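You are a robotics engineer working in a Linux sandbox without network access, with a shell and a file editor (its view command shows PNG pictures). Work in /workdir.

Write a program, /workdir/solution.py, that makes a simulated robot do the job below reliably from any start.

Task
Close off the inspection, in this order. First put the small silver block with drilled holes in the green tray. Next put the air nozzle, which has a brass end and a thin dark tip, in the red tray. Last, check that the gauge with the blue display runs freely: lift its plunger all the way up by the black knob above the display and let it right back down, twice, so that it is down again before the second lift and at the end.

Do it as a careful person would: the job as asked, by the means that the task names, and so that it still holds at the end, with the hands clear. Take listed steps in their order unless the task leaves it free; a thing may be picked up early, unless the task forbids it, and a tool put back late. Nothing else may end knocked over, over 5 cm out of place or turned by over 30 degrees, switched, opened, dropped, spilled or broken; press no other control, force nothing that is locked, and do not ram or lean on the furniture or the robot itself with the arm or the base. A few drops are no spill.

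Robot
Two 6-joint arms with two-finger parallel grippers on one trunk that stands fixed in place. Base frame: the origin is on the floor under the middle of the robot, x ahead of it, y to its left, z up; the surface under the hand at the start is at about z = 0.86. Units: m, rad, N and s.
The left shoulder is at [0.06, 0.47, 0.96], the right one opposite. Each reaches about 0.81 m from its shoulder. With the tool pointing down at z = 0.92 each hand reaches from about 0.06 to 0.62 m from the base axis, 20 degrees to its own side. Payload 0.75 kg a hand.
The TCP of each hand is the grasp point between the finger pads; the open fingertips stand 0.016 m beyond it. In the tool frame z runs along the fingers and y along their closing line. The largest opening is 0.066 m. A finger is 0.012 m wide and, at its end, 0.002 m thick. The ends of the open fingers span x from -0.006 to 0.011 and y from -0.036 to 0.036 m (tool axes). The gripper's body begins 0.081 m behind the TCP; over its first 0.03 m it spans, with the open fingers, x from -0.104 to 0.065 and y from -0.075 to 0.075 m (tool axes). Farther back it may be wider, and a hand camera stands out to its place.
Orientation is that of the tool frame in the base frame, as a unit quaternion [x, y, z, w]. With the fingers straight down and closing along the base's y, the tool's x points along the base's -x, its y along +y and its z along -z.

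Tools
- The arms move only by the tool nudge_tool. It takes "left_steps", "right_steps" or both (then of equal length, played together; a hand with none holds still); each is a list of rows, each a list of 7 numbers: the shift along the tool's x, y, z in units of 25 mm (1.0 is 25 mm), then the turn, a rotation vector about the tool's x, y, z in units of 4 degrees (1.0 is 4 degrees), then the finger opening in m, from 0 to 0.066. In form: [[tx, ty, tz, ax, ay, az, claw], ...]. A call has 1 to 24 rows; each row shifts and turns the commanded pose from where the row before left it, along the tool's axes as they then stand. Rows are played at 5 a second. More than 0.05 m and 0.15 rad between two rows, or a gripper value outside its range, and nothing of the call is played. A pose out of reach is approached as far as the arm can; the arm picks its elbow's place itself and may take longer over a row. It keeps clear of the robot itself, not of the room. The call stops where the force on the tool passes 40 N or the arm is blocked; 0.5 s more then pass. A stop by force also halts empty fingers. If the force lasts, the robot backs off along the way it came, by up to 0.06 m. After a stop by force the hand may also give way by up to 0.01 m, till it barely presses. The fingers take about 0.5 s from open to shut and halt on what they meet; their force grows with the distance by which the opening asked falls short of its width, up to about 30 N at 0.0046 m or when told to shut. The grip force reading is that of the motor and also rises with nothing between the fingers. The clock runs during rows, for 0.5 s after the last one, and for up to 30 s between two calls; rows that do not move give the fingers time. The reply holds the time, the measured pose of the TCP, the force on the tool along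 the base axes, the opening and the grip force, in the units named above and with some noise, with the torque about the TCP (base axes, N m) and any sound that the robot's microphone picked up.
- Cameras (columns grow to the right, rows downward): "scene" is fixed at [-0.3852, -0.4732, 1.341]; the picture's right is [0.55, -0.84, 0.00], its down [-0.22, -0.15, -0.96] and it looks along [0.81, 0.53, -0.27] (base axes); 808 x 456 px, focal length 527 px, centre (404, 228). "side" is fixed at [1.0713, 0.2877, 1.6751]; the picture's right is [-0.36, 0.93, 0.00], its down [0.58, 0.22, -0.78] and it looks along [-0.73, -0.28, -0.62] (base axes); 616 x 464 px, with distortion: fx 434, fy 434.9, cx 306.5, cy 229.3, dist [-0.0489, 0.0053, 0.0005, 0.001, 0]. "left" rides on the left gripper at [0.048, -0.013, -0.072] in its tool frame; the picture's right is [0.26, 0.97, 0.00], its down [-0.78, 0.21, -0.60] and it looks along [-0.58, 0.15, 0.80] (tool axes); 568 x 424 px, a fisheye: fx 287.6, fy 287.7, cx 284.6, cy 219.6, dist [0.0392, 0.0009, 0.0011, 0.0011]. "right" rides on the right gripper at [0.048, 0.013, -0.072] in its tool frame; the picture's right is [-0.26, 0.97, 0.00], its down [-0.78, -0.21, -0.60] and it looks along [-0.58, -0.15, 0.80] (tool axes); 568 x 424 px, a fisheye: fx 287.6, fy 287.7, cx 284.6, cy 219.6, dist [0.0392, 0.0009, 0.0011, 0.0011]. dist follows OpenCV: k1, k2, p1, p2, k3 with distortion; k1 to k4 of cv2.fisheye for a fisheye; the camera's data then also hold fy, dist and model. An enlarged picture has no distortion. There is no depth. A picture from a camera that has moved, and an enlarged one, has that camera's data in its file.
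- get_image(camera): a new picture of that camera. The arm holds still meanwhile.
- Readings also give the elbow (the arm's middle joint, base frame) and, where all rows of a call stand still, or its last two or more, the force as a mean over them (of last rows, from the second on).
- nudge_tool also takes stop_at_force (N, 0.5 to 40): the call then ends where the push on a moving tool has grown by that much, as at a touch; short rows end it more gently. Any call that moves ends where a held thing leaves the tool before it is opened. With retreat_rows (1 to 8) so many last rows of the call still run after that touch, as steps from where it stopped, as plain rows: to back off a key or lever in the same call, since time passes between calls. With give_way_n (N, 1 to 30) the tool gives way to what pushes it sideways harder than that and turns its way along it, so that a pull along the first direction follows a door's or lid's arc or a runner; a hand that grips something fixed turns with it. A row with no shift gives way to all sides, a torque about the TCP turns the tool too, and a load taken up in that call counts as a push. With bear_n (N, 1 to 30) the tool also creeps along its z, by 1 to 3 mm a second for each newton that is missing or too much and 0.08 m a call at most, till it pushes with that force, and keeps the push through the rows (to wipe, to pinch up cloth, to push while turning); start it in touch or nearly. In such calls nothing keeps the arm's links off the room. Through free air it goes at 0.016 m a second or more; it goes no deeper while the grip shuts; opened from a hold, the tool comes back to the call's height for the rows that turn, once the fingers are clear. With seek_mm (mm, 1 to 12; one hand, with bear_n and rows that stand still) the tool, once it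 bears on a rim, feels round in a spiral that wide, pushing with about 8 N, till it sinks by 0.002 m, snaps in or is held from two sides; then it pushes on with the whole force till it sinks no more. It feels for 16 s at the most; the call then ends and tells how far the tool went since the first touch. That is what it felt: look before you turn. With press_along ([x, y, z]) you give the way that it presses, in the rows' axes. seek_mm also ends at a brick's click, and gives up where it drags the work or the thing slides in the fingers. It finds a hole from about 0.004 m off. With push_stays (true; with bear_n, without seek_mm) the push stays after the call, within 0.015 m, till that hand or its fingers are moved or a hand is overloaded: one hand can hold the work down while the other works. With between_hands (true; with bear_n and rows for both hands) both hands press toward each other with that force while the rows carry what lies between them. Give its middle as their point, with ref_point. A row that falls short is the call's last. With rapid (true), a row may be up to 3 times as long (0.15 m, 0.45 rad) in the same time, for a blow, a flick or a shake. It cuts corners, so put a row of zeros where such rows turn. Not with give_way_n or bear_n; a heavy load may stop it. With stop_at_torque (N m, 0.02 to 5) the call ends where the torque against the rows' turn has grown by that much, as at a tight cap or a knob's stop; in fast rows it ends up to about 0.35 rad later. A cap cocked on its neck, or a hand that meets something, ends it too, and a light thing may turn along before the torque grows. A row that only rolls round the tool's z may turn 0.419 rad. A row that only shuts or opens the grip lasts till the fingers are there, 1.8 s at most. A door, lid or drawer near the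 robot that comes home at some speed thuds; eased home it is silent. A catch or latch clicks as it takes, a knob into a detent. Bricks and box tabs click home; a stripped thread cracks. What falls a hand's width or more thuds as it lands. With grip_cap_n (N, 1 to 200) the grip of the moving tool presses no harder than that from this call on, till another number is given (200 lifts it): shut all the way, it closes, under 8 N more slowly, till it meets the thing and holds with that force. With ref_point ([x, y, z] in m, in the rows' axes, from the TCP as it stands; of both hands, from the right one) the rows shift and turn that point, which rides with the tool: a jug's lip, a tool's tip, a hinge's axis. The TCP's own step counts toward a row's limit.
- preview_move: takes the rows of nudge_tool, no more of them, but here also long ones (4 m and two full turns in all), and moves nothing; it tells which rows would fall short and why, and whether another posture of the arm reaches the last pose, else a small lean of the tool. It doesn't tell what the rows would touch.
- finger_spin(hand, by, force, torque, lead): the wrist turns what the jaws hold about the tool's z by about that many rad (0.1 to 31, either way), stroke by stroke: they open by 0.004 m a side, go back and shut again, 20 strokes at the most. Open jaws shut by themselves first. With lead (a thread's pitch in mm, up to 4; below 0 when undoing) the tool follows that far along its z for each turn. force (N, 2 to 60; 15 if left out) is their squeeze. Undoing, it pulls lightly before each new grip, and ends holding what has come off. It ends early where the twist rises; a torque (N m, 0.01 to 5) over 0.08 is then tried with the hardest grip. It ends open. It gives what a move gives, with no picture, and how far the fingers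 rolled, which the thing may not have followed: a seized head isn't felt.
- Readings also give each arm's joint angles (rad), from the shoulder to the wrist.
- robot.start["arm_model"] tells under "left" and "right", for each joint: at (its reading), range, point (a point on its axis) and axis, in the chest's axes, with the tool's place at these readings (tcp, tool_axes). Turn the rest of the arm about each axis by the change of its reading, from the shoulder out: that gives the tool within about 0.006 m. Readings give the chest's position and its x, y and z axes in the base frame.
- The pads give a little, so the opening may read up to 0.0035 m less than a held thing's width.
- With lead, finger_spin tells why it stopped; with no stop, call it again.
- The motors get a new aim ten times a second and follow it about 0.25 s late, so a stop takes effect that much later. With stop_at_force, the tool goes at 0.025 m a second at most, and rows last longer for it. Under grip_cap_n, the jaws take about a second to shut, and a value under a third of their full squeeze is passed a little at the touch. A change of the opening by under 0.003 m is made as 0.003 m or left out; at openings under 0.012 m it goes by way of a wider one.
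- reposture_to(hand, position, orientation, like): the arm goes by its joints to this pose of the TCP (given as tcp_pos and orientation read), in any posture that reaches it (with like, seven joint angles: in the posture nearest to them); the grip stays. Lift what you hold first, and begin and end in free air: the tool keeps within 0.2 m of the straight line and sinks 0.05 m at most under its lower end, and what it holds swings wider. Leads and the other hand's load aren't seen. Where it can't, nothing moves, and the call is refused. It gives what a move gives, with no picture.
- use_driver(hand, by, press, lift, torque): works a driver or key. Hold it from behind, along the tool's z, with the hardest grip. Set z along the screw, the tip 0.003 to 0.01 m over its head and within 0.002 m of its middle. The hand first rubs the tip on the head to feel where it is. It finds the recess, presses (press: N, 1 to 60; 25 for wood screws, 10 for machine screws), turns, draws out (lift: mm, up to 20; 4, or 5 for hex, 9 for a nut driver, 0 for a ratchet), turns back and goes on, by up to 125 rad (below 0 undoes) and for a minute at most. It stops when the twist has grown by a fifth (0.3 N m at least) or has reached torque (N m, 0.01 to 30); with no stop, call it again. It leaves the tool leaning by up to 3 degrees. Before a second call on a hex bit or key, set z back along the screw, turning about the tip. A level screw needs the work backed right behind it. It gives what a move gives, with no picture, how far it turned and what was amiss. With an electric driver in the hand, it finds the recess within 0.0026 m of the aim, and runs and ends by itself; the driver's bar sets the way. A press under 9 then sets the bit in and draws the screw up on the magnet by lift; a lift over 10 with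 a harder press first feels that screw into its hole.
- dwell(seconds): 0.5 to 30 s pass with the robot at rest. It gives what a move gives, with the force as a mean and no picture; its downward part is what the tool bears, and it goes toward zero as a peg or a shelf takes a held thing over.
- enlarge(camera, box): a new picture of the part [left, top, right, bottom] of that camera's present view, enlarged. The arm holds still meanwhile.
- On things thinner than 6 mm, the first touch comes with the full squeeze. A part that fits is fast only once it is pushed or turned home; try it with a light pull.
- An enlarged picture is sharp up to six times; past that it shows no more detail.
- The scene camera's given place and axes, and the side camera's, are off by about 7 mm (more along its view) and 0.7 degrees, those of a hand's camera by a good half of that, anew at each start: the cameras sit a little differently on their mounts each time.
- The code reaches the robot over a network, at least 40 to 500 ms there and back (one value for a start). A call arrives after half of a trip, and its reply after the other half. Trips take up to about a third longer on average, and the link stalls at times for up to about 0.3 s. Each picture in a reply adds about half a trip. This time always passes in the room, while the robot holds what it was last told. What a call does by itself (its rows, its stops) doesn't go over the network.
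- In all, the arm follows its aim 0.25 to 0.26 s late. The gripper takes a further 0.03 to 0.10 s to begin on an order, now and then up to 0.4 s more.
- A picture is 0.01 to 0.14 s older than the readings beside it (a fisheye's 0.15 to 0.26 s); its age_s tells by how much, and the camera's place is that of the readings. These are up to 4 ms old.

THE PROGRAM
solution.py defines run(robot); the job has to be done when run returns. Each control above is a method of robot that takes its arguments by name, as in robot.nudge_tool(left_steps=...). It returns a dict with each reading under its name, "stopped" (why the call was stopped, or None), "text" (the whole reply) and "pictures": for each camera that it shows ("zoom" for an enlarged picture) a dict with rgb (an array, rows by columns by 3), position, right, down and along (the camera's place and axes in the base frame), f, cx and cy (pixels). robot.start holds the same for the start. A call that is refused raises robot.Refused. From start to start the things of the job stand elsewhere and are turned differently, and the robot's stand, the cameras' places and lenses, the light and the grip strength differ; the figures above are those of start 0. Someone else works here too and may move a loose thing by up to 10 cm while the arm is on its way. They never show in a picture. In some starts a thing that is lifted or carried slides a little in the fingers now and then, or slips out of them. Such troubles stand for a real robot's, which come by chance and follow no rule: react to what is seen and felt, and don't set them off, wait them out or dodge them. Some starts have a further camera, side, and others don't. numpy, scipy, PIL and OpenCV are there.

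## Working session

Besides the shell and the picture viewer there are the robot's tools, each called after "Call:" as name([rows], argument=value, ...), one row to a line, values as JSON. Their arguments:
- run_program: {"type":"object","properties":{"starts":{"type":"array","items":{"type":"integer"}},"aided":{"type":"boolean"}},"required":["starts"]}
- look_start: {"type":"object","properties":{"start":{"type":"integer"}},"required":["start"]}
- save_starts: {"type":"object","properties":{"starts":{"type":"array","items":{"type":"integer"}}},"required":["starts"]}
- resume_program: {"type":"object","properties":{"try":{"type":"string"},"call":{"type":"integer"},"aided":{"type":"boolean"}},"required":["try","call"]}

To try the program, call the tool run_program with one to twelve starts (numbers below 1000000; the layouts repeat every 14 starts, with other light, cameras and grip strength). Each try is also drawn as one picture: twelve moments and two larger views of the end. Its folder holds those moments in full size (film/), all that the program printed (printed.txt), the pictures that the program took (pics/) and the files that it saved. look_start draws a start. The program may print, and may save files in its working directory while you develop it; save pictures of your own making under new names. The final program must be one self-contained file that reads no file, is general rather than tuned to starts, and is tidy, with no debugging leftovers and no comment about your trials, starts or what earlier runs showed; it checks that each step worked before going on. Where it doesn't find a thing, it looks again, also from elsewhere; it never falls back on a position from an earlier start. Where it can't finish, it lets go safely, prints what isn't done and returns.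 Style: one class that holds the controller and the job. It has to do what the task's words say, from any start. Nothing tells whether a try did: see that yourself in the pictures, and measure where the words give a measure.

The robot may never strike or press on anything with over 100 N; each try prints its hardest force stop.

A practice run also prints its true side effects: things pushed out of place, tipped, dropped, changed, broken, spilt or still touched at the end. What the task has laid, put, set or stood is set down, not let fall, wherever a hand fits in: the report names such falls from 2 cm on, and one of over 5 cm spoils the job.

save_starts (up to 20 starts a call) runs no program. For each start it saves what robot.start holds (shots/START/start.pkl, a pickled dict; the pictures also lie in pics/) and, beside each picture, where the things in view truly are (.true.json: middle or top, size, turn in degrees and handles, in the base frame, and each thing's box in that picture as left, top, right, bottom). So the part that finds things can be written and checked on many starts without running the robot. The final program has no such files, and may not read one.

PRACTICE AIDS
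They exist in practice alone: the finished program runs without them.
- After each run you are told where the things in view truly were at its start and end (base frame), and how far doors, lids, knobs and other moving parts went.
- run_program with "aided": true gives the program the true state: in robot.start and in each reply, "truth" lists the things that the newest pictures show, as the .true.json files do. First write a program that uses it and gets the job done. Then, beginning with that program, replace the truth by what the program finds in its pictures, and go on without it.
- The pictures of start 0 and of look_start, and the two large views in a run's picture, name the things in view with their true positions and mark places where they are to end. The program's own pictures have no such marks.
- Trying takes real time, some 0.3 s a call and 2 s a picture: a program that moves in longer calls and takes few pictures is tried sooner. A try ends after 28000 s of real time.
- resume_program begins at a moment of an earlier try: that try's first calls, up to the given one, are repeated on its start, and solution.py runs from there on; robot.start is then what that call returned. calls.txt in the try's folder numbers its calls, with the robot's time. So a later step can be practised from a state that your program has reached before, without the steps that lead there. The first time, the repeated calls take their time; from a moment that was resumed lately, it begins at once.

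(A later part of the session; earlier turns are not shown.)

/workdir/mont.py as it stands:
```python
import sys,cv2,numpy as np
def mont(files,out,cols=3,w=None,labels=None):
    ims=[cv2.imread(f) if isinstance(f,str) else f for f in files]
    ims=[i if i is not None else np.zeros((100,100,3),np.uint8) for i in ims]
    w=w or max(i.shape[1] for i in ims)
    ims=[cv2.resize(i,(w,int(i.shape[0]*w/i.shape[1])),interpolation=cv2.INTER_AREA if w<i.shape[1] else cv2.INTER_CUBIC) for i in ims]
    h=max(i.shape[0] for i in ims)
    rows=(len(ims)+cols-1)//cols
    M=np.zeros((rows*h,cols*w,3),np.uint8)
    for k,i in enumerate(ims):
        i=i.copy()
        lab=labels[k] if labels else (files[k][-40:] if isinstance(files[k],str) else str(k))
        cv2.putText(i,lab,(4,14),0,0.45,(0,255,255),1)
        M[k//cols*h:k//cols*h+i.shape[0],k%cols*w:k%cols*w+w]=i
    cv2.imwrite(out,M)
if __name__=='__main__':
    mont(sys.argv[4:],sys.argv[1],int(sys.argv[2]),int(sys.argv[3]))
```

View /workdir/v/a.png

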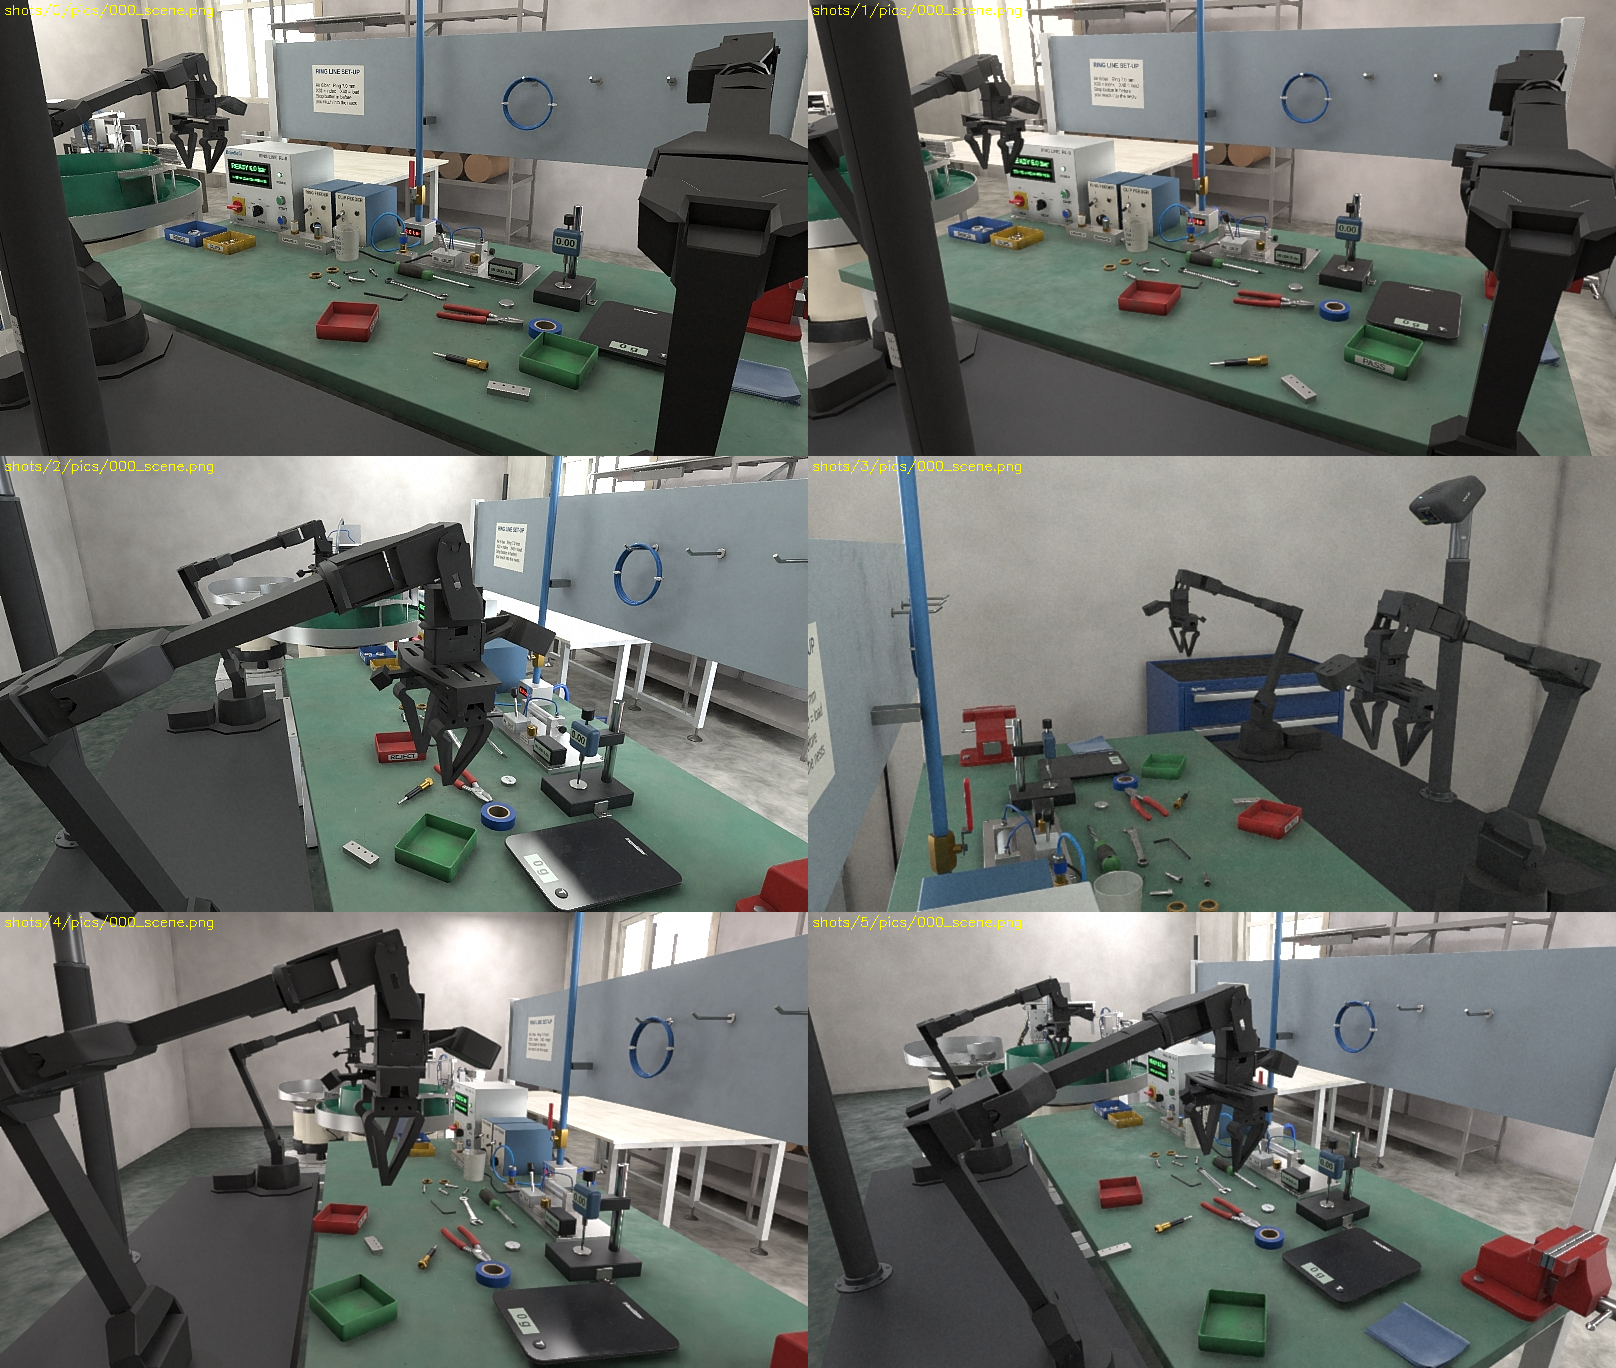

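View /workdir/v/b.png

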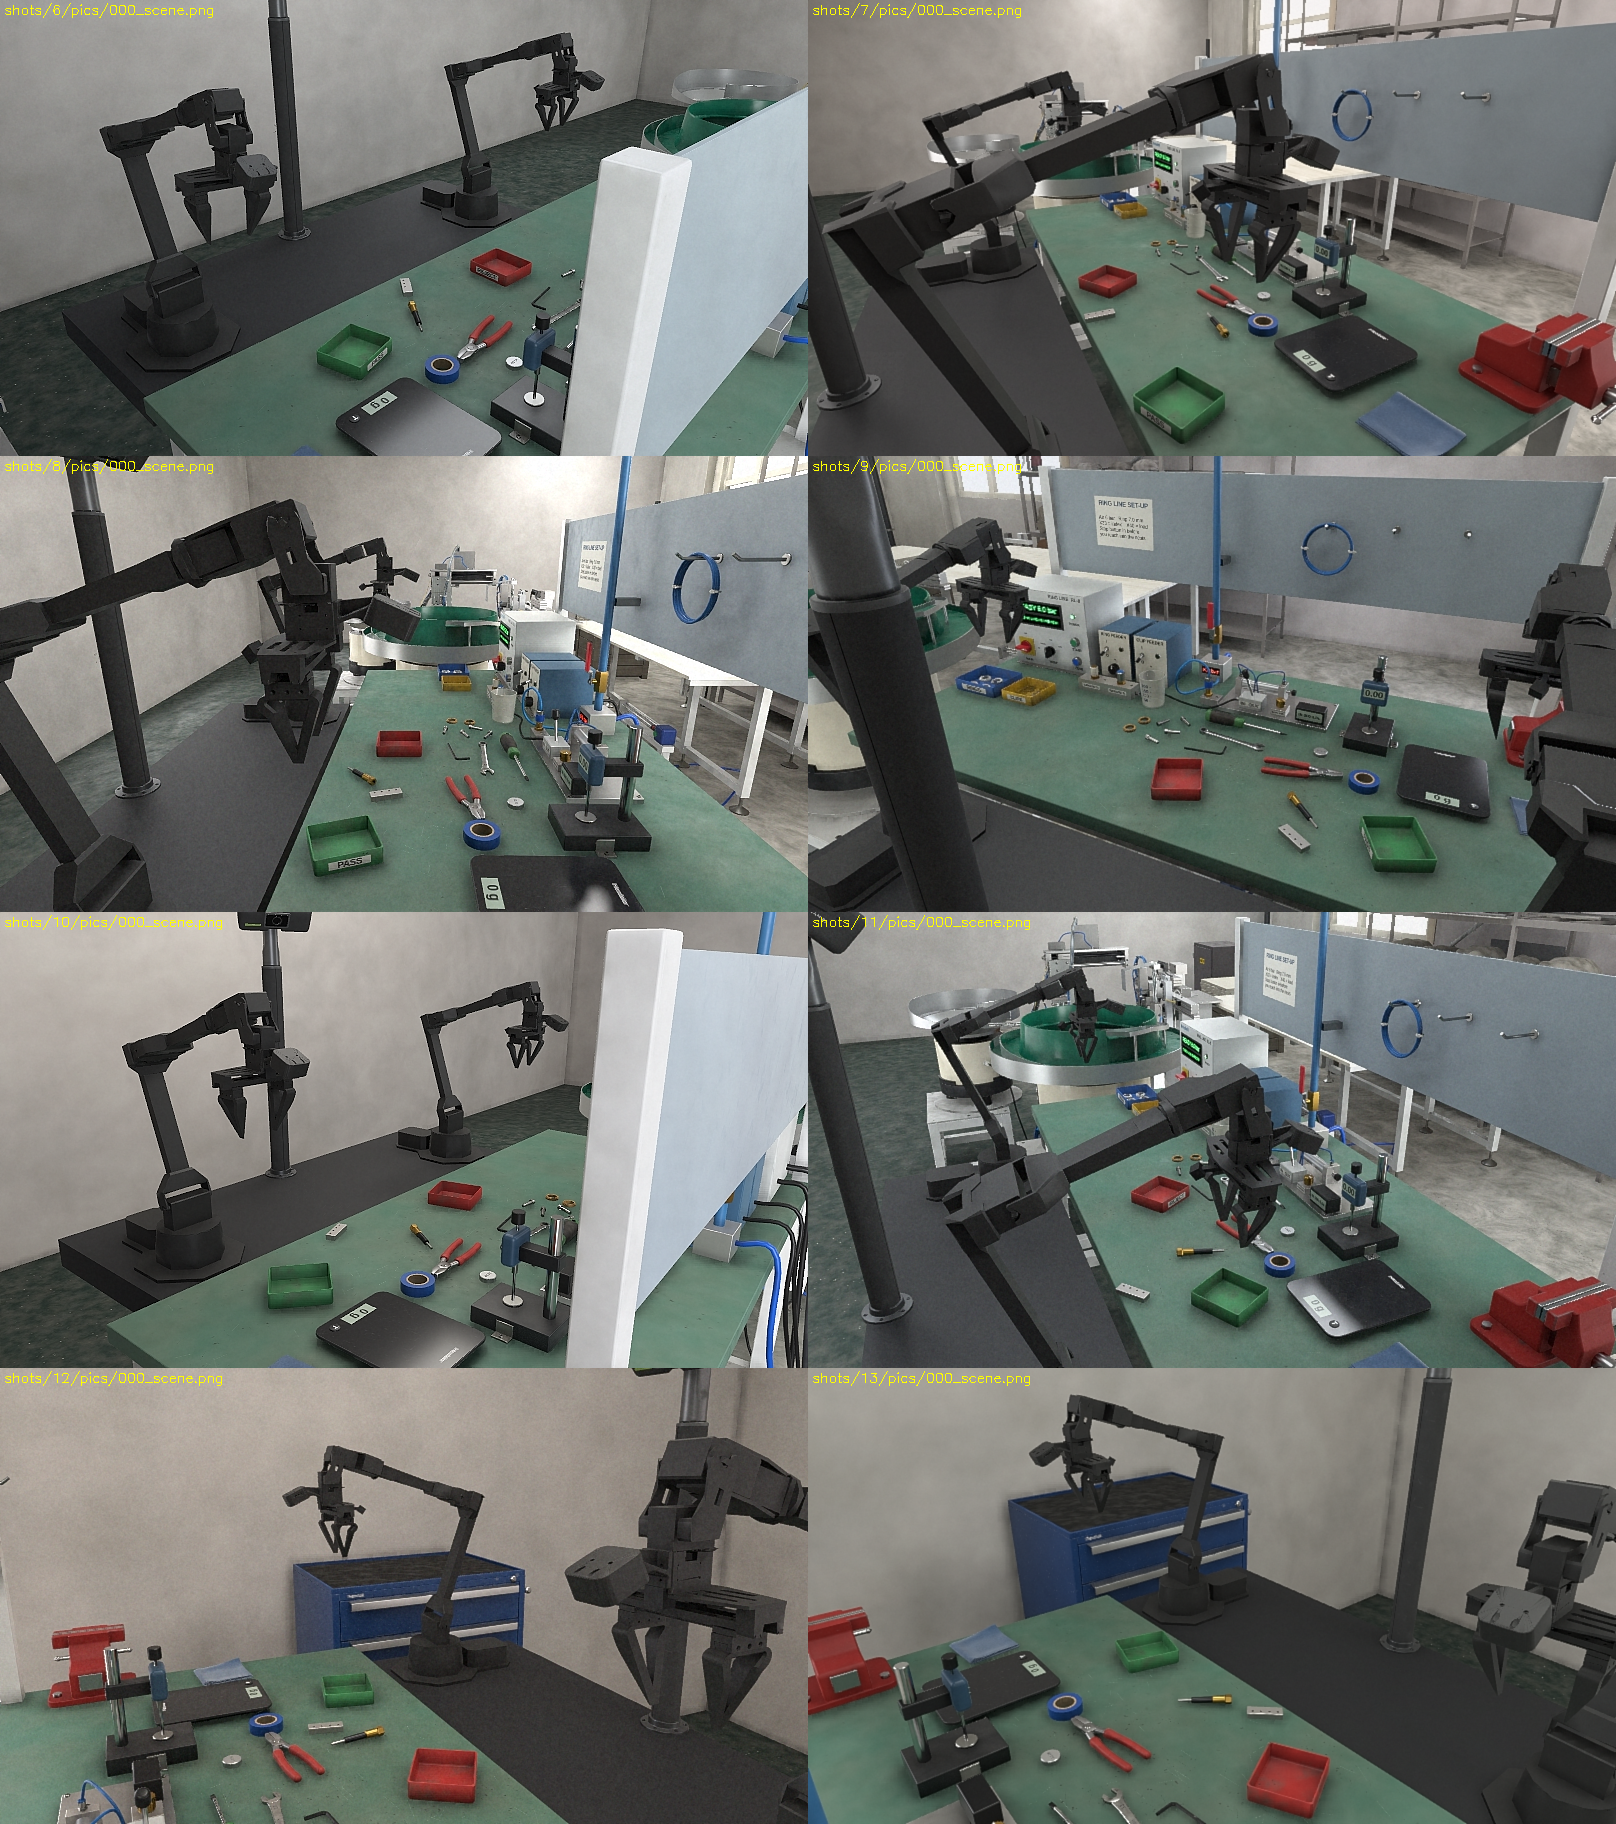

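```bash
cd /workdir; python3 mont.py v/a.png 3 568 shots/{0,1,2,3,4,5,6,7,8}/pics/000_right.png
```

```text
(no output)
```

View /workdir/v/a.png

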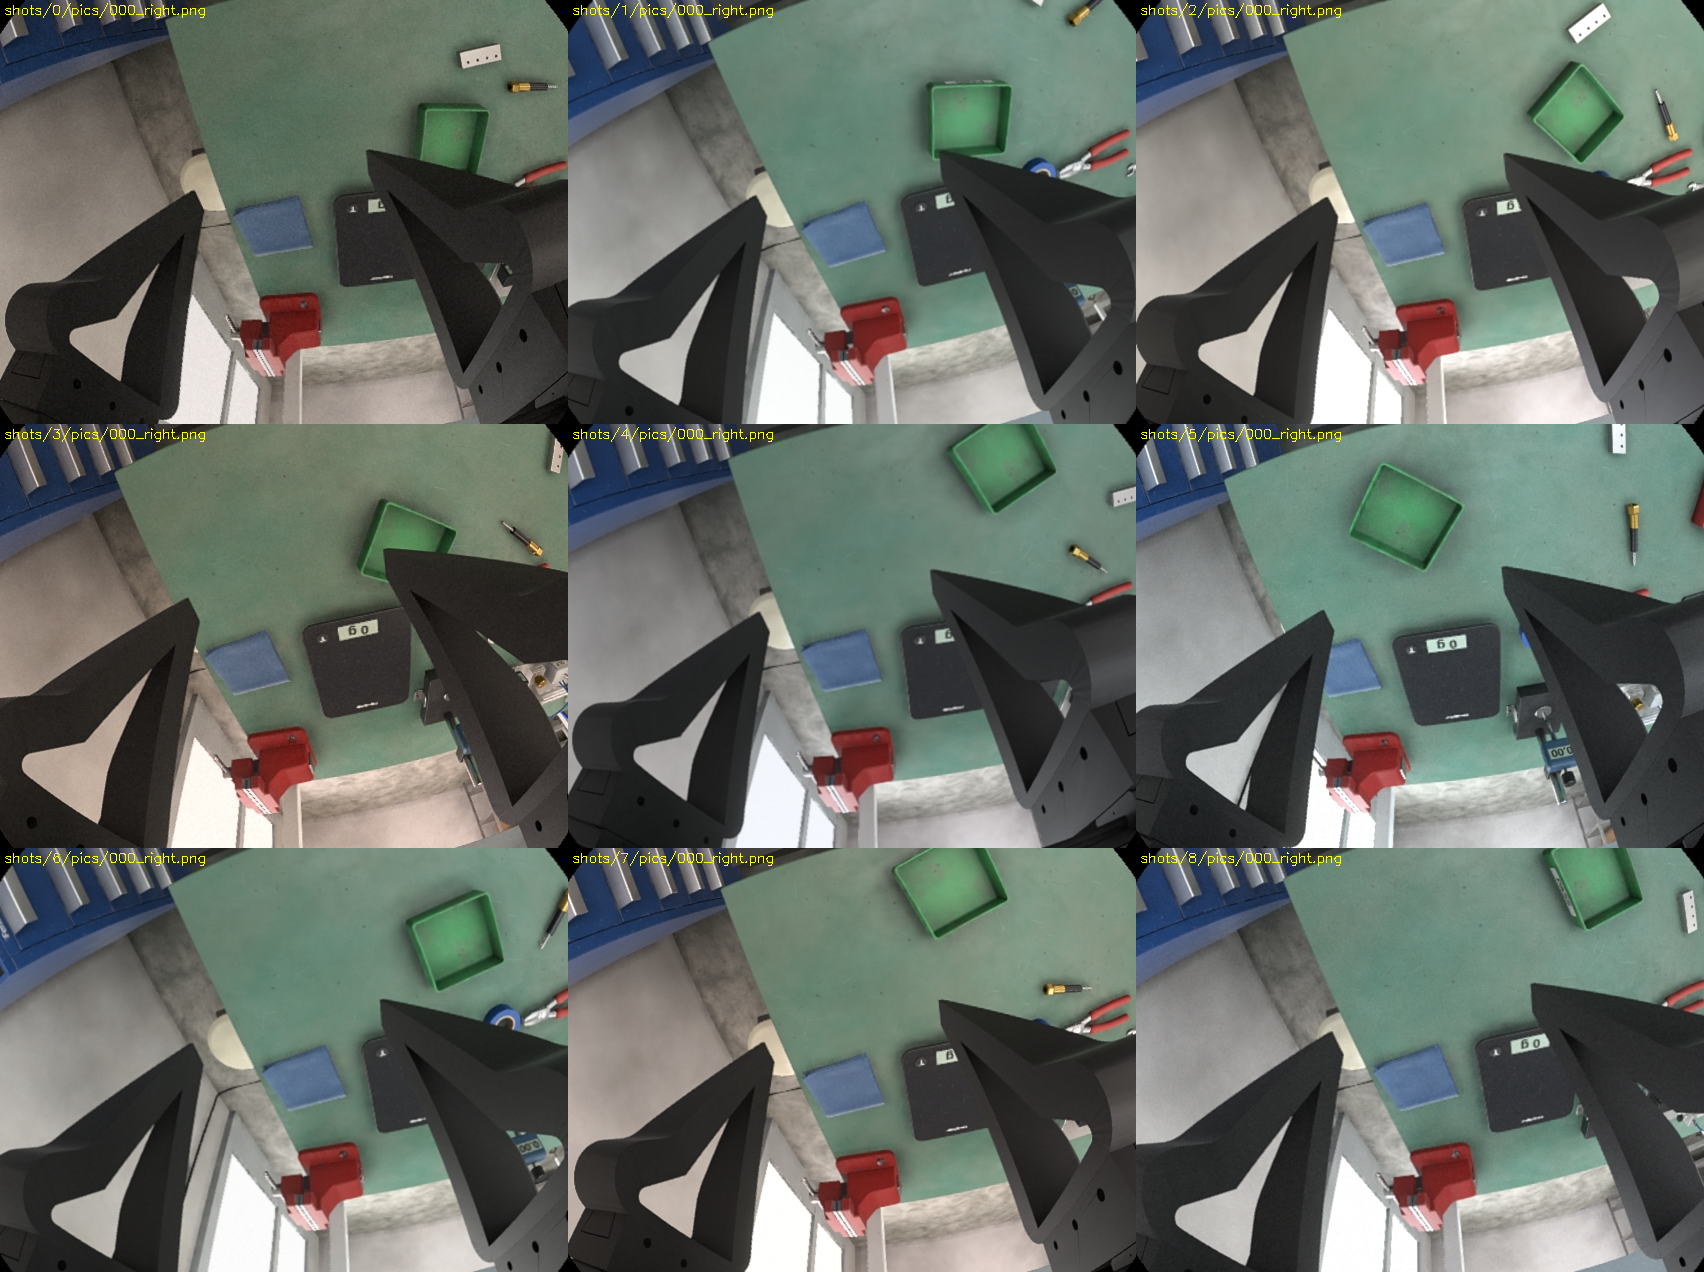

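```bash
cd /workdir; python3 - <<'E'
import pickle,numpy as np
from scipy.spatial.transform import Rotation as Ro
np.set_printoptions(precision=4,suppress=True,linewidth=200)
for s in range(0,20,2):
    d=pickle.load(open(f'shots/{s}/start.pkl','rb'))
    for h in ['right','left']:
        R=Ro.from_quat(d[h+'_orientation']).as_matrix();p=np.array(d[h+'_tcp_pos']);c=d['pictures'][h]
        print(s,h,R.T@(c['position']-p),R.T@c['along'],R.T@c['right'],c['f'],c['cx'],c['cy'],c['dist'])
E
cat > solution.py <<'E'
import numpy as np, pickle, time
from scipy.spatial.transform import Rotation as Ro
def ori(head,tilt,roll=0):
    return Ro.from_euler('z',head,degrees=True)*Ro.from_euler('y',180-tilt,degrees=True)*Ro.from_euler('z',roll,degrees=True)
def run(robot):
    log=[]
    def rec(n,r):
        log.append((n,r)); print('==',n,list(r.get('pictures',{})),list(r.keys()) if len(log)<4 else ''); print('\n'.join(l for l in r['text'].split('\n') if not l.startswith(('left','chest')))); return r
    rec('start',robot.start)
    rec('nudge0',robot.nudge_tool(right_steps=[[0,0,0,0,0,0,0.066]]))
    rec('nudge1',robot.nudge_tool(right_steps=[[0,1,0,0,0,0,0.066]]*4))
    rec('nudge2',robot.nudge_tool(right_steps=[[0,0,0,0,0,0,0.0]]*4))
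    rec('img',robot.get_image(camera='right'))
    rec('prev',robot.preview_move(right_steps=[[-10,0,0,0,0,0,0.066],[-10,0,0,0,0,0,0.066]]))
    rec('nudge2',robot.nudge_tool(right_steps=[[0,0,0,0,0,0,0.066]]*2))
    for p,o in [((0.33,-0.2,1.08),ori(45,0)),((0.3,-0.2,0.98),ori(45,0)),((0.55,-0.255,1.10),ori(24,60)),((0.62,-0.225,1.06),ori(24,70))]:
        rec('rep',robot.reposture_to(hand='right',position=list(p),orientation=list(o.as_quat())))
        print(p,o.as_quat())
        rec('img',robot.get_image(camera='right'))
    rec('enl',robot.enlarge(camera='right',box=[184,120,384,320]))
    rec('enl',robot.enlarge(camera='scene',box=[510,190,640,320]))
    rec('dwell',robot.dwell(seconds=1))
    pickle.dump(log,open('log.pkl','wb'))
E
```

```text
0 right [ 0.0488  0.0128 -0.0711] [-0.5771 -0.1515  0.8024] [-0.2547  0.9669 -0.0006] 287.6 284.6 219.6 [0.0392 0.0009 0.0011 0.0011]
0 left [ 0.0494 -0.0116 -0.0722] [-0.5768  0.1536  0.8023] [ 0.2569  0.9664 -0.0003] 287.6 284.6 219.6 [0.0392 0.0009 0.0011 0.0011]
2 right [ 0.0482  0.0128 -0.0715] [-0.5772 -0.152   0.8023] [-0.2561  0.9667 -0.0011] 287.6 284.6 219.6 [0.0392 0.0009 0.0011 0.0011]
2 left [ 0.0473 -0.014  -0.0718] [-0.5768  0.154   0.8023] [ 0.2561  0.9666 -0.0014] 287.6 284.6 219.6 [0.0392 0.0009 0.0011 0.0011]
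4 right [ 0.0486  0.0128 -0.0713] [-0.576  -0.1537  0.8029] [-0.2566  0.9665  0.0009] 287.6 284.6 219.6 [0.0392 0.0009 0.0011 0.0011]
4 left [ 0.0496 -0.0122 -0.0721] [-0.5762  0.1526  0.803 ] [0.2563 0.9666 0.0001] 287.6 284.6 219.6 [0.0392 0.0009 0.0011 0.0011]
6 right [ 0.0479  0.0128 -0.0711] [-0.5785 -0.1531  0.8012] [-0.2571  0.9664 -0.0009] 287.6 284.6 219.6 [0.0392 0.0009 0.0011 0.0011]
6 left [ 0.0476 -0.0143 -0.072 ] [-0.5776  0.1536  0.8017] [ 0.2568  0.9665 -0.0001] 287.6 284.6 219.6 [0.0392 0.0009 0.0011 0.0011]
8 right [ 0.0484  0.0128 -0.0712] [-0.5787 -0.1534  0.801 ] [-0.2567  0.9665 -0.0005] 287.6 284.6 219.6 [0.0392 0.0009 0.0011 0.0011]
8 left [ 0.0494 -0.0133 -0.0721] [-0.5773  0.1529  0.8021] [ 0.2547  0.967  -0.001 ] 287.6 284.6 219.6 [0.0392 0.0009 0.0011 0.0011]
10 right [ 0.0483  0.0131 -0.0708] [-0.5752 -0.1533  0.8035] [-0.2559  0.9667  0.0012] 287.6 284.6 219.6 [0.0392 0.0009 0.0011 0.0011]
10 left [ 0.0472 -0.0119 -0.0722] [-0.5755  0.1535  0.8033] [ 0.2573  0.9663 -0.0003] 287.6 284.6 219.6 [0.0392 0.0009 0.0011 0.0011]
12 right [ 0.048   0.0126 -0.0714] [-0.5751 -0.1523  0.8038] [-0.2566  0.9665 -0.0005] 287.6 284.6 219.6 [0.0392 0.0009 0.0011 0.0011]
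12 left [ 0.0484 -0.0141 -0.0721] [-0.5753  0.1518  0.8037] [0.2552 0.9668 0.0001] 287.6 284.6 219.6 [0.0392 0.0009 0.0011 0.0011]
14 right [ 0.048   0.0129 -0.0711] [-0.576  -0.1513  0.8033] [-0.2556  0.9667 -0.0012] 287.6 284.6 219.6 [0.0392 0.0009 0.0011 0.0011]
14 left [ 0.0474 -0.0135 -0.0721] [-0.5767  0.1534  0.8025] [ 0.2557  0.9668 -0.0012] 287.6 284.6 219.6 [0.0392 0.0009 0.0011 0.0011]
16 right [ 0.0485  0.0129 -0.0714] [-0.576  -0.1504  0.8036] [-0.255   0.967  -0.0017] 287.6 284.6 219.6 [0.0392 0.0009 0.0011 0.0011]
16 left [ 0.0483 -0.0114 -0.072 ] [-0.5769  0.1554  0.8019] [ 0.2565  0.9665 -0.0028] 287.6 284.6 219.6 [0.0392 0.0009 0.0011 0.0011]
18 right [ 0.0485  0.0128 -0.0715] [-0.5753 -0.153   0.8035] [-0.2574  0.9663 -0.0004] 287.6 284.6 219.6 [0.0392 0.0009 0.0011 0.0011]
18 left [ 0.0484 -0.0118 -0.0722] [-0.5752  0.1521  0.8038] [ 0.2552  0.9668 -0.0004] 287.6 284.6 219.6 [0.0392 0.0009 0.0011 0.0011]
```

Call:
run_program(starts=[0], aided=true)

```text
start 0: the program ran to its end; ended at 15 s after 17 calls; force stops 0; side effects: none; picture: runs/002_start0/film.png
truly, at the start (base frame, m): drilled aluminium block middle [0.297, -0.226, 0.866], turned 103.0 degrees; green pass tray middle [0.419, -0.267, 0.875], turned 178.0 degrees; brass air nozzle middle [0.337, -0.122, 0.867], turned 92.0 degrees; red reject tray middle [0.34, 0.121, 0.875], turned 24.0 degrees; gauge plunger middle [0.7, -0.19, 0.985], slid to -0.0 (shut 0.0, open 0.04); parts scale tare button middle [0.514, -0.415, 0.879], slid to -0.0 (shut 0.0, open 0.002); scorched ring middle [0.51, 0.36, 0.863], turned -90.0 degrees; blue rag middle [0.549, -0.544, 0.863], its own corners [[0.49, -0.495, 0.861], [0.489, -0.5, 0.863], [0.491, -0.501, 0.865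], [0.494, -0.496, 0.866]], 27% lying open; socket screw middle [0.485, 0.279, 0.865], turned -102.0 degrees; scorched ring middle [0.56, 0.348, 0.863], turned -90.0 degrees; spring clip middle [0.515, 0.696, 0.866], turned -85.0 degrees; parts scale middle [0.6, -0.36, 0.869], turned -90.0 degrees; socket screw middle [0.572, 0.298, 0.865], turned -21.0 degrees; socket screw middle [0.537, 0.254, 0.865], turned -66.0 degrees; spring clip middle [0.532, 0.698, 0.866], turned 88.0 degrees; push-in fitting middle [0.67, 0.49, 0.91], turned -90.0 degrees
truly, at the end (base frame, m): drilled aluminium block middle [0.297, -0.226, 0.866], turned 103.0 degrees; green pass tray middle [0.419, -0.267, 0.875], turned 178.0 degrees; brass air nozzle middle [0.337, -0.122, 0.867], turned 92.0 degrees; red reject tray middle [0.34, 0.121, 0.875], turned 24.0 degrees; gauge plunger middle [0.7, -0.19, 0.985], slid to -0.0 (shut 0.0, open 0.04); insulating tape middle [0.52, -0.21, 0.869], turned -90.0 degrees; steel setting disc middle [0.6, -0.1, 0.865], turned -90.0 degrees; parts scale middle [0.6, -0.36, 0.869], turned -90.0 degrees; pliers middle [0.503, -0.082, 0.868], turned -80.0 degrees; parts scale tare button middle [0.514, -0.415, 0.879], slid to -0.0 (shut 0.0, open 0.002); throttle knob middle [0.735, 0.04, 0.901], turned to 90.0 degrees (shut -90.0, open 90.0); test cylinder rod middle [0.81, 0.056, 0.9], slid to 0.0 (shut 0.0, open 0.06); spanner middle [0.57, 0.11, 0.864], turned -94.0 degrees; flat screwdriver middle [0.64, 0.1, 0.875], turned -87.0 degrees; scorched ring middle [0.51, 0.36, 0.863], turned -90.0 degrees; blue rag middle [0.549, -0.544, 0.863], its own corners [[0.49, -0.495, 0.861], [0.489, -0.5, 0.863], [0.491, -0.501, 0.865], [0.494, -0.496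, 0.866]], 27% lying open
truly, parts that move: gauge plunger slides from 0 (shut) to 40 (open) mm: -0 at the start, -0 to -0 on the way, -0 at the end; parts scale tare button slides from 0 (shut) to 2 (open) mm: -0 at the start, -0 to -0 on the way, -0 at the end; throttle knob turns from -90 (shut) to 90 (open) degrees: 90 at the start, 90 to 90 on the way, 90 at the end; test cylinder rod slides from 0 (shut) to 60 (open) mm: 0 at the start, 0 to 0 on the way, 0 at the end
7.1]
right_mean force: [-7.38, -2.93, -7.17]
right_moment: [0.02, -0.18, -0.01]
right_width: 0.0659
right_gripper_force: 0.2
right_joint angles: [0.398, -0.272, 0.0, 1.524, 0.0, 1.897, 0.398]
right_elbow: [0.0381, -0.4789, 1.265]
right joints allow a turn about the tool's z of: [2.618, -3.316]
== rep [] 
time: 7.1
right_tcp_pos: [0.3283, -0.2037, 1.0764]
right_orientation: [-0.378, 0.926, -0.003, -0.008]
right_force: [-9.4, -8.6, -6.5]
right_moment: [-0.23, 0.29, -0.04]
right_width: 0.0659
right_gripper_force: 0.0
right_joint angles: [0.782, 0.075, 0.0, 1.424, 0.0, 1.66, 0.005]
right_elbow: [0.1181, -0.4122, 1.2551]
(0.33, -0.2, 1.08) [-3.82683432e-01  9.23879533e-01  2.34326020e-17  5.65713056e-17]
== img ['right'] 
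taken
== rep [] 
time: 8.7
right_tcp_pos: [0.3002, -0.2, 0.9686]
right_orientation: [-0.382, 0.924, -0.008, -0.017]
right_force: [10.8, 11.8, 0.8]
right_moment: [-0.2, 0.29, 0.03]
right_width: 0.0659
right_gripper_force: 0.1
right_joint angles: [0.843, 0.073, 0.0, 1.791, 0.0, 1.314, 0.059]
right_elbow: [0.114, -0.4087, 1.2551]
(0.3, -0.2, 0.98) [-3.82683432e-01  9.23879533e-01  2.34326020e-17  5.65713056e-17]
== img ['right'] 
taken
== rep [] 
time: 10.8
right_tcp_pos: [0.5507, -0.2522, 1.0735]
right_orientation: [-0.184, 0.86, 0.1, 0.465]
right_force: [6.8, 3.2, -3.7]
right_moment: [-0.14, 0.37, 0.01]
right_width: 0.0659
right_gripper_force: 0.1
right_joint angles: [0.415, 0.065, 0.0, 1.751, 0.023, 0.335, -0.024]
right_elbow: [0.1319, -0.4381, 1.256]
(0.55, -0.255, 1.1) [-0.18005681  0.84710067  0.10395585  0.4890738 ]
== img ['right'] 
taken
== rep [] 
time: 12.8
right_tcp_pos: [0.6164, -0.2236, 1.051]
right_orientation: [-0.174, 0.809, 0.119, 0.549]
right_force: [-13.9, -2.6, 4.2]
right_moment: [-0.08, 0.28, 0.24]
right_width: 0.0659
right_gripper_force: 0.1
right_joint angles: [0.412, 0.288, 0.0, 1.646, 0.7, 0.019, -0.705]
right_elbow: [0.1899, -0.4129, 1.231]
(0.62, -0.225, 1.06) [-0.17031129  0.80125161  0.11925325  0.56104242]
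== img ['right'] 
taken
== enl ['zoom'] 
2.64 times; it has an f, cx and cy of its own
== enl ['zoom'] 
3.51 times; it has an f, cx and cy of its own
== dwell [] 
time: 15.1
right_tcp_pos: [0.6177, -0.2235, 1.0513]
right_orientation: [-0.173, 0.808, 0.121, 0.55]
right_force: [-11.8, -2.2, 2.3]
right_mean force: [-12.26, -2.36, 3.2]
right_moment: [-0.08, 0.27, 0.23]
right_width: 0.0659
right_gripper_force: 0.0
right_joint angles: [0.412, 0.291, 0.0, 1.641, 0.714, 0.019, -0.714]
right_elbow: [0.191, -0.413, 1.2299]
```

```bash
cd /workdir; ls runs runs/002_start0 runs/002_start0/*/; head -75 runs/002_start0/printed.txt; cat runs/002_start0/calls.txt
```

```text
runs:
002_start0

runs/002_start0:
calls.txt
film
film.png
log.pkl
pics
printed.txt
solution.py

runs/002_start0/film/:
00_0s.png
01_0s.png
02_6s.png
03_6s.png
04_6s.png
05_6s.png
06_11s.png
07_11s.png
08_11s.png
09_11s.png
10_15s.png
11_15s.png

runs/002_start0/pics/:
000_left.json
000_left.png
000_right.json
000_right.png
000_scene.json
000_scene.png
000_side.json
000_side.png
004_right.json
004_right.png
009_right.json
009_right.png
011_right.json
011_right.png
013_right.json
013_right.png
016_right.json
016_right.png
017_zoom.json
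017_zoom.png
018_zoom.json
018_zoom.png
== start ['scene', 'right', 'left', 'side'] ['stopped', 'text', 'time', 'left_tcp_pos', 'left_orientation', 'left_force', 'left_moment', 'left_width', 'left_gripper_force', 'left_joint angles', 'left_elbow', 'right_tcp_pos', 'right_orientation', 'right_force', 'right_moment', 'right_width', 'right_gripper_force', 'right_joint angles', 'right_elbow', 'chest position', 'chest axes', 'truth', 'pictures', 'arm_model']
time: 0.0
right_tcp_pos: [0.3006, -0.4699, 1.1586]
right_orientation: [0.002, 1.0, 0.001, -0.003]
right_force: [-0.6, -0.8, -0.7]
right_moment: [0.02, 0.01, -0.01]
right_width: 0.0659
right_gripper_force: 0.1
right_joint angles: [0.0, -0.337, 0.0, 1.583, 0.002, 1.901, 0.003]
right_elbow: [0.0168, -0.4701, 1.2628]
== nudge0 [] ['stopped', 'text', 'time', 'left_tcp_pos', 'left_orientation', 'left_force', 'left_mean force', 'left_moment', 'left_width', 'left_gripper_force', 'left_joint angles', 'left_elbow', 'right_tcp_pos', 'right_orientation', 'right_force', 'right_mean force', 'right_moment', 'right_width', 'right_gripper_force', 'right_joint angles', 'right_elbow', "right joints allow a turn about the tool's z of", 'chest position', 'chest axes', 'truth', 'pictures']
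time: 0.8
right_tcp_pos: [0.3006, -0.47, 1.1586]
right_orientation: [0.002, 1.0, 0.0, -0.003]
right_force: [-1.6, -0.7, -1.5]
right_mean force: [-1.21, -1.0, -1.01]
right_moment: [0.1, 0.02, 0.01]
right_width: 0.0659
right_gripper_force: 0.0
right_joint angles: [0.0, -0.337, 0.0, 1.583, 0.002, 1.901, 0.003]
right_elbow: [0.0168, -0.4701, 1.2628]
right joints allow a turn about the tool's z of: [2.967, -2.967]
== nudge1 [] ['stopped', 'text', 'time', 'left_tcp_pos', 'left_orientation', 'left_force', 'left_moment', 'left_width', 'left_gripper_force', 'left_joint angles', 'left_elbow', 'right_tcp_pos', 'right_orientation', 'right_force', 'right_moment', 'right_width', 'right_gripper_force', 'right_joint angles', 'right_elbow', "right joints allow a turn about the tool's z of", 'chest position', 'chest axes', 'truth', 'pictures']
time: 2.2
right_tcp_pos: [0.2981, -0.3711, 1.1595]
right_orientation: [0.002, 1.0, -0.003, -0.004]
right_force: [-8.5, -4.6, -8.1]
right_moment: [-0.08, 0.41, 0.06]
right_width: 0.0659
right_gripper_force: 0.0
right_joint angles: [0.394, -0.278, 0.0, 1.529, -0.002, 1.901, 0.396]
right_elbow: [0.037, -0.48, 1.2649]
right joints allow a turn about the tool's z of: [2.618, -3.316]
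== nudge2 [] 
time: 4.1
right_tcp_pos: [0.2991, -0.3694, 1.1597]
right_orientation: [0.001, 1.0, -0.001, -0.002]
right_force: [-7.8, -2.3, -6.5]
right_mean force: [-7.88, -3.28, -6.75]
right_moment: [-0.22, 0.3, -0.06]
right_width: 0.0
right_gripper_force: 23.4
right_joint angles: [0.398, -0.276, 0.0, 1.525, 0.0, 1.897, 0.398]
right_elbow: [0.037, -0.4789, 1.2651]
right joints allow a turn about the tool's z of: [2.618, -3.316]
== img ['right'] 
taken
== prev [] 
right hand would fall short: row 1, 2 (row 1: joint 5 at its end (1 is at the shoulder); short by 0.049 m and 0.0 rad; no clear posture reaches the last pose from here)
== nudge2 [] 
time: 5.9
right_tcp_pos: [0.3, -0.3692, 1.1595]
right_orientation: [0.001, 1.0, -0.001, -0.002]
right_force: [-6.3, -3.5, -7.1]
right_mean force: [-7.38, -2.93, -7.17]
right_moment: [0.02, -0.18, -0.01]
right_width: 0.0659
right_gripper_force: 0.2
right_joint angles: [0.398, -0.272, 0.0, 1.524, 0.0, 1.897, 0.398]
right_elbow: [0.0381, -0.4789, 1.265]
right joints allow a turn about the tool's z of: [2.618, -3.316]
== rep [] 
time: 7.1
right_tcp_pos: [0.3283, -0.2037, 1.0764]
right_orientation: [-0.378, 0.926, -0.003, -0.008]
right_force: [-9.4, -8.6, -6.5]
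right_moment: [-0.23, 0.29, -0.04]
right_width: 0.0659
right_gripper_force: 0.0
right_joint angles: [0.782, 0.075, 0.0, 1.424, 0.0, 1.66, 0.005]
right_elbow: [0.1181, -0.4122, 1.2551]
(0.33, -0.2, 1.08) [-3.82683432e-01  9.23879533e-01  2.34326020e-17  5.65713056e-17]
== img ['right'] 
taken
== rep [] 
1 0.8 s nudge_tool
2 2.2 s nudge_tool
3 4.1 s nudge_tool
4 4.2 s get_image
5 4.4 s preview_move
6 5.9 s nudge_tool
7 7.1 s reposture_to
8 7.3 s get_image
9 8.7 s reposture_to
10 8.8 s get_image
11 10.8 s reposture_to
12 11.0 s get_image
13 12.8 s reposture_to
14 13.0 s get_image
15 13.2 s enlarge
16 13.4 s enlarge
17 15.1 s dwell
```

```bash
cd /workdir; python3 mont.py v/a.png 3 568 runs/002_start0/pics/{004_right,009_right,011_right,013_right,016_right,017_zoom}.png; cat runs/002_start0/pics/017_zoom.json; python3 - <<'E'
import pickle
L=pickle.load(open('/workdir/runs/002_start0/log.pkl','rb'))
print(L[9][0],L[9][1].keys()); print(L[10][1]['truth'])
print(L[-3][1]['pictures']['zoom']['rgb'].shape)
E
```

```text
{"position": [0.5342, -0.247, 1.0312], "right": [-0.313, 0.9182, 0.2425], "down": [-0.1605, -0.3029, 0.9394], "along": [0.9361, 0.255, 0.2422], "f": 758.1, "cx": 285.6, "cy": 282.6, "age_s": 0.2}rep dict_keys(['stopped', 'text', 'time', 'left_tcp_pos', 'left_orientation', 'left_force', 'left_moment', 'left_width', 'left_gripper_force', 'left_joint angles', 'left_elbow', 'right_tcp_pos', 'right_orientation', 'right_force', 'right_moment', 'right_width', 'right_gripper_force', 'right_joint angles', 'right_elbow', 'chest position', 'chest axes', 'truth', 'pictures'])
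[{'name': 'drilled aluminium block', 'centre': [0.297, -0.226, 0.866], 'size': [0.064, 0.022, 0.012], 'yaw': 103.0, 'tilt': 0, 'foot_top_z': [0.86, 0.872]}, {'name': 'green pass tray', 'centre': [0.419, -0.267, 0.875], 'size': [0.11, 0.1, 0.03], 'yaw': 178.0, 'tilt': 0, 'foot_top_z': [0.86, 0.89]}, {'name': 'brass air nozzle', 'centre': [0.337, -0.122, 0.867], 'size': [0.1, 0.016, 0.018], 'yaw': 92.0, 'tilt': 3, 'foot_top_z': [0.856, 0.879]}, {'name': 'red reject tray', 'centre': [0.34, 0.121, 0.875], 'size': [0.11, 0.1, 0.03], 'yaw': 24.0, 'tilt': 0, 'foot_top_z': [0.86, 0.89]}, {'name': 'gauge plunger', 'centre': [0.7, -0.19, 0.985], 'handles': [[0.7, -0.19, 1.042]], 'moves': 'slides', 'axis': [0.0, 0.0, 1.0], 'now': -0.0, 'shut_open': [0.0, 0.04]}, {'name': 'insulating tape', 'centre': [0.52, -0.21, 0.869], 'size': [0.062, 0.062, 0.019], 'yaw': -90.0, 'tilt': 0, 'foot_top_z': [0.86, 0.879]}, {'name': 'pliers', 'centre': [0.503, -0.082, 0.868], 'size': [0.173, 0.04, 0.016], 'yaw': -80.0, 'tilt': 1, 'foot_top_z': [0.858, 0.877], 'handles': [[0.503, -0.041, 0.867]]}, {'name': 'parts scale tare button', 'centre': [0.514, -0.415, 0.879], 'handles': [[0.514, -0.415, 0.881]], 'moves': 'slides', 'axis': [0.0, 0.0, -1.0], 'now': -0.0, 'shut_open': [0.0, 0.002]}, {'name': 'steel setting disc', 'centre': [0.6, -0.1, 0.865], 'size': [0.032, 0.032, 0.01], 'yaw': -90.0, 'tilt': 0, 'foot_top_z': [0.86, 0.87]}, {'name': 'parts scale', 'centre': [0.6, -0.36, 0.869], 'size': [0.17, 0.22, 0.018], 'yaw': -90.0, 'tilt': 0, 'foot_top_z': [0.86, 0.878]}, {'name': 'scorched ring', 'centre': [0.51, 0.36, 0.863], 'size': [0.033, 0.031, 0.007], 'yaw': -90.0, 'tilt': 0, 'foot_top_z': [0.86, 0.867]}, {'name': 'socket screw', 'centre': [0.485, 0.279, 0.865], 'size': [0.038, 0.013, 0.013], 'yaw': -102.0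, 'tilt': 23, 'foot_top_z': [0.855, 0.875]}, {'name': 'hex key', 'centre': [0.51, 0.15, 0.862], 'size': [0.095, 0.036, 0.005], 'yaw': -82.0, 'tilt': 0, 'foot_top_z': [0.86, 0.865], 'handles': [[0.494, 0.157, 0.862]]}, {'name': 'scorched ring', 'centre': [0.56, 0.348, 0.863], 'size': [0.033, 0.031, 0.007], 'yaw': -90.0, 'tilt': 0, 'foot_top_z': [0.86, 0.867]}, {'name': 'spanner', 'centre': [0.57, 0.11, 0.864], 'size': [0.174, 0.03, 0.009], 'yaw': -94.0, 'tilt': 1, 'foot_top_z': [0.858, 0.869], 'handles': [[0.569, 0.109, 0.864]]}, {'name': 'spring clip', 'centre': [0.515, 0.696, 0.866], 'size': [0.03, 0.015, 0.004], 'yaw': -85.0, 'tilt': 0, 'foot_top_z': [0.864, 0.868]}]
(568, 568, 3)
```

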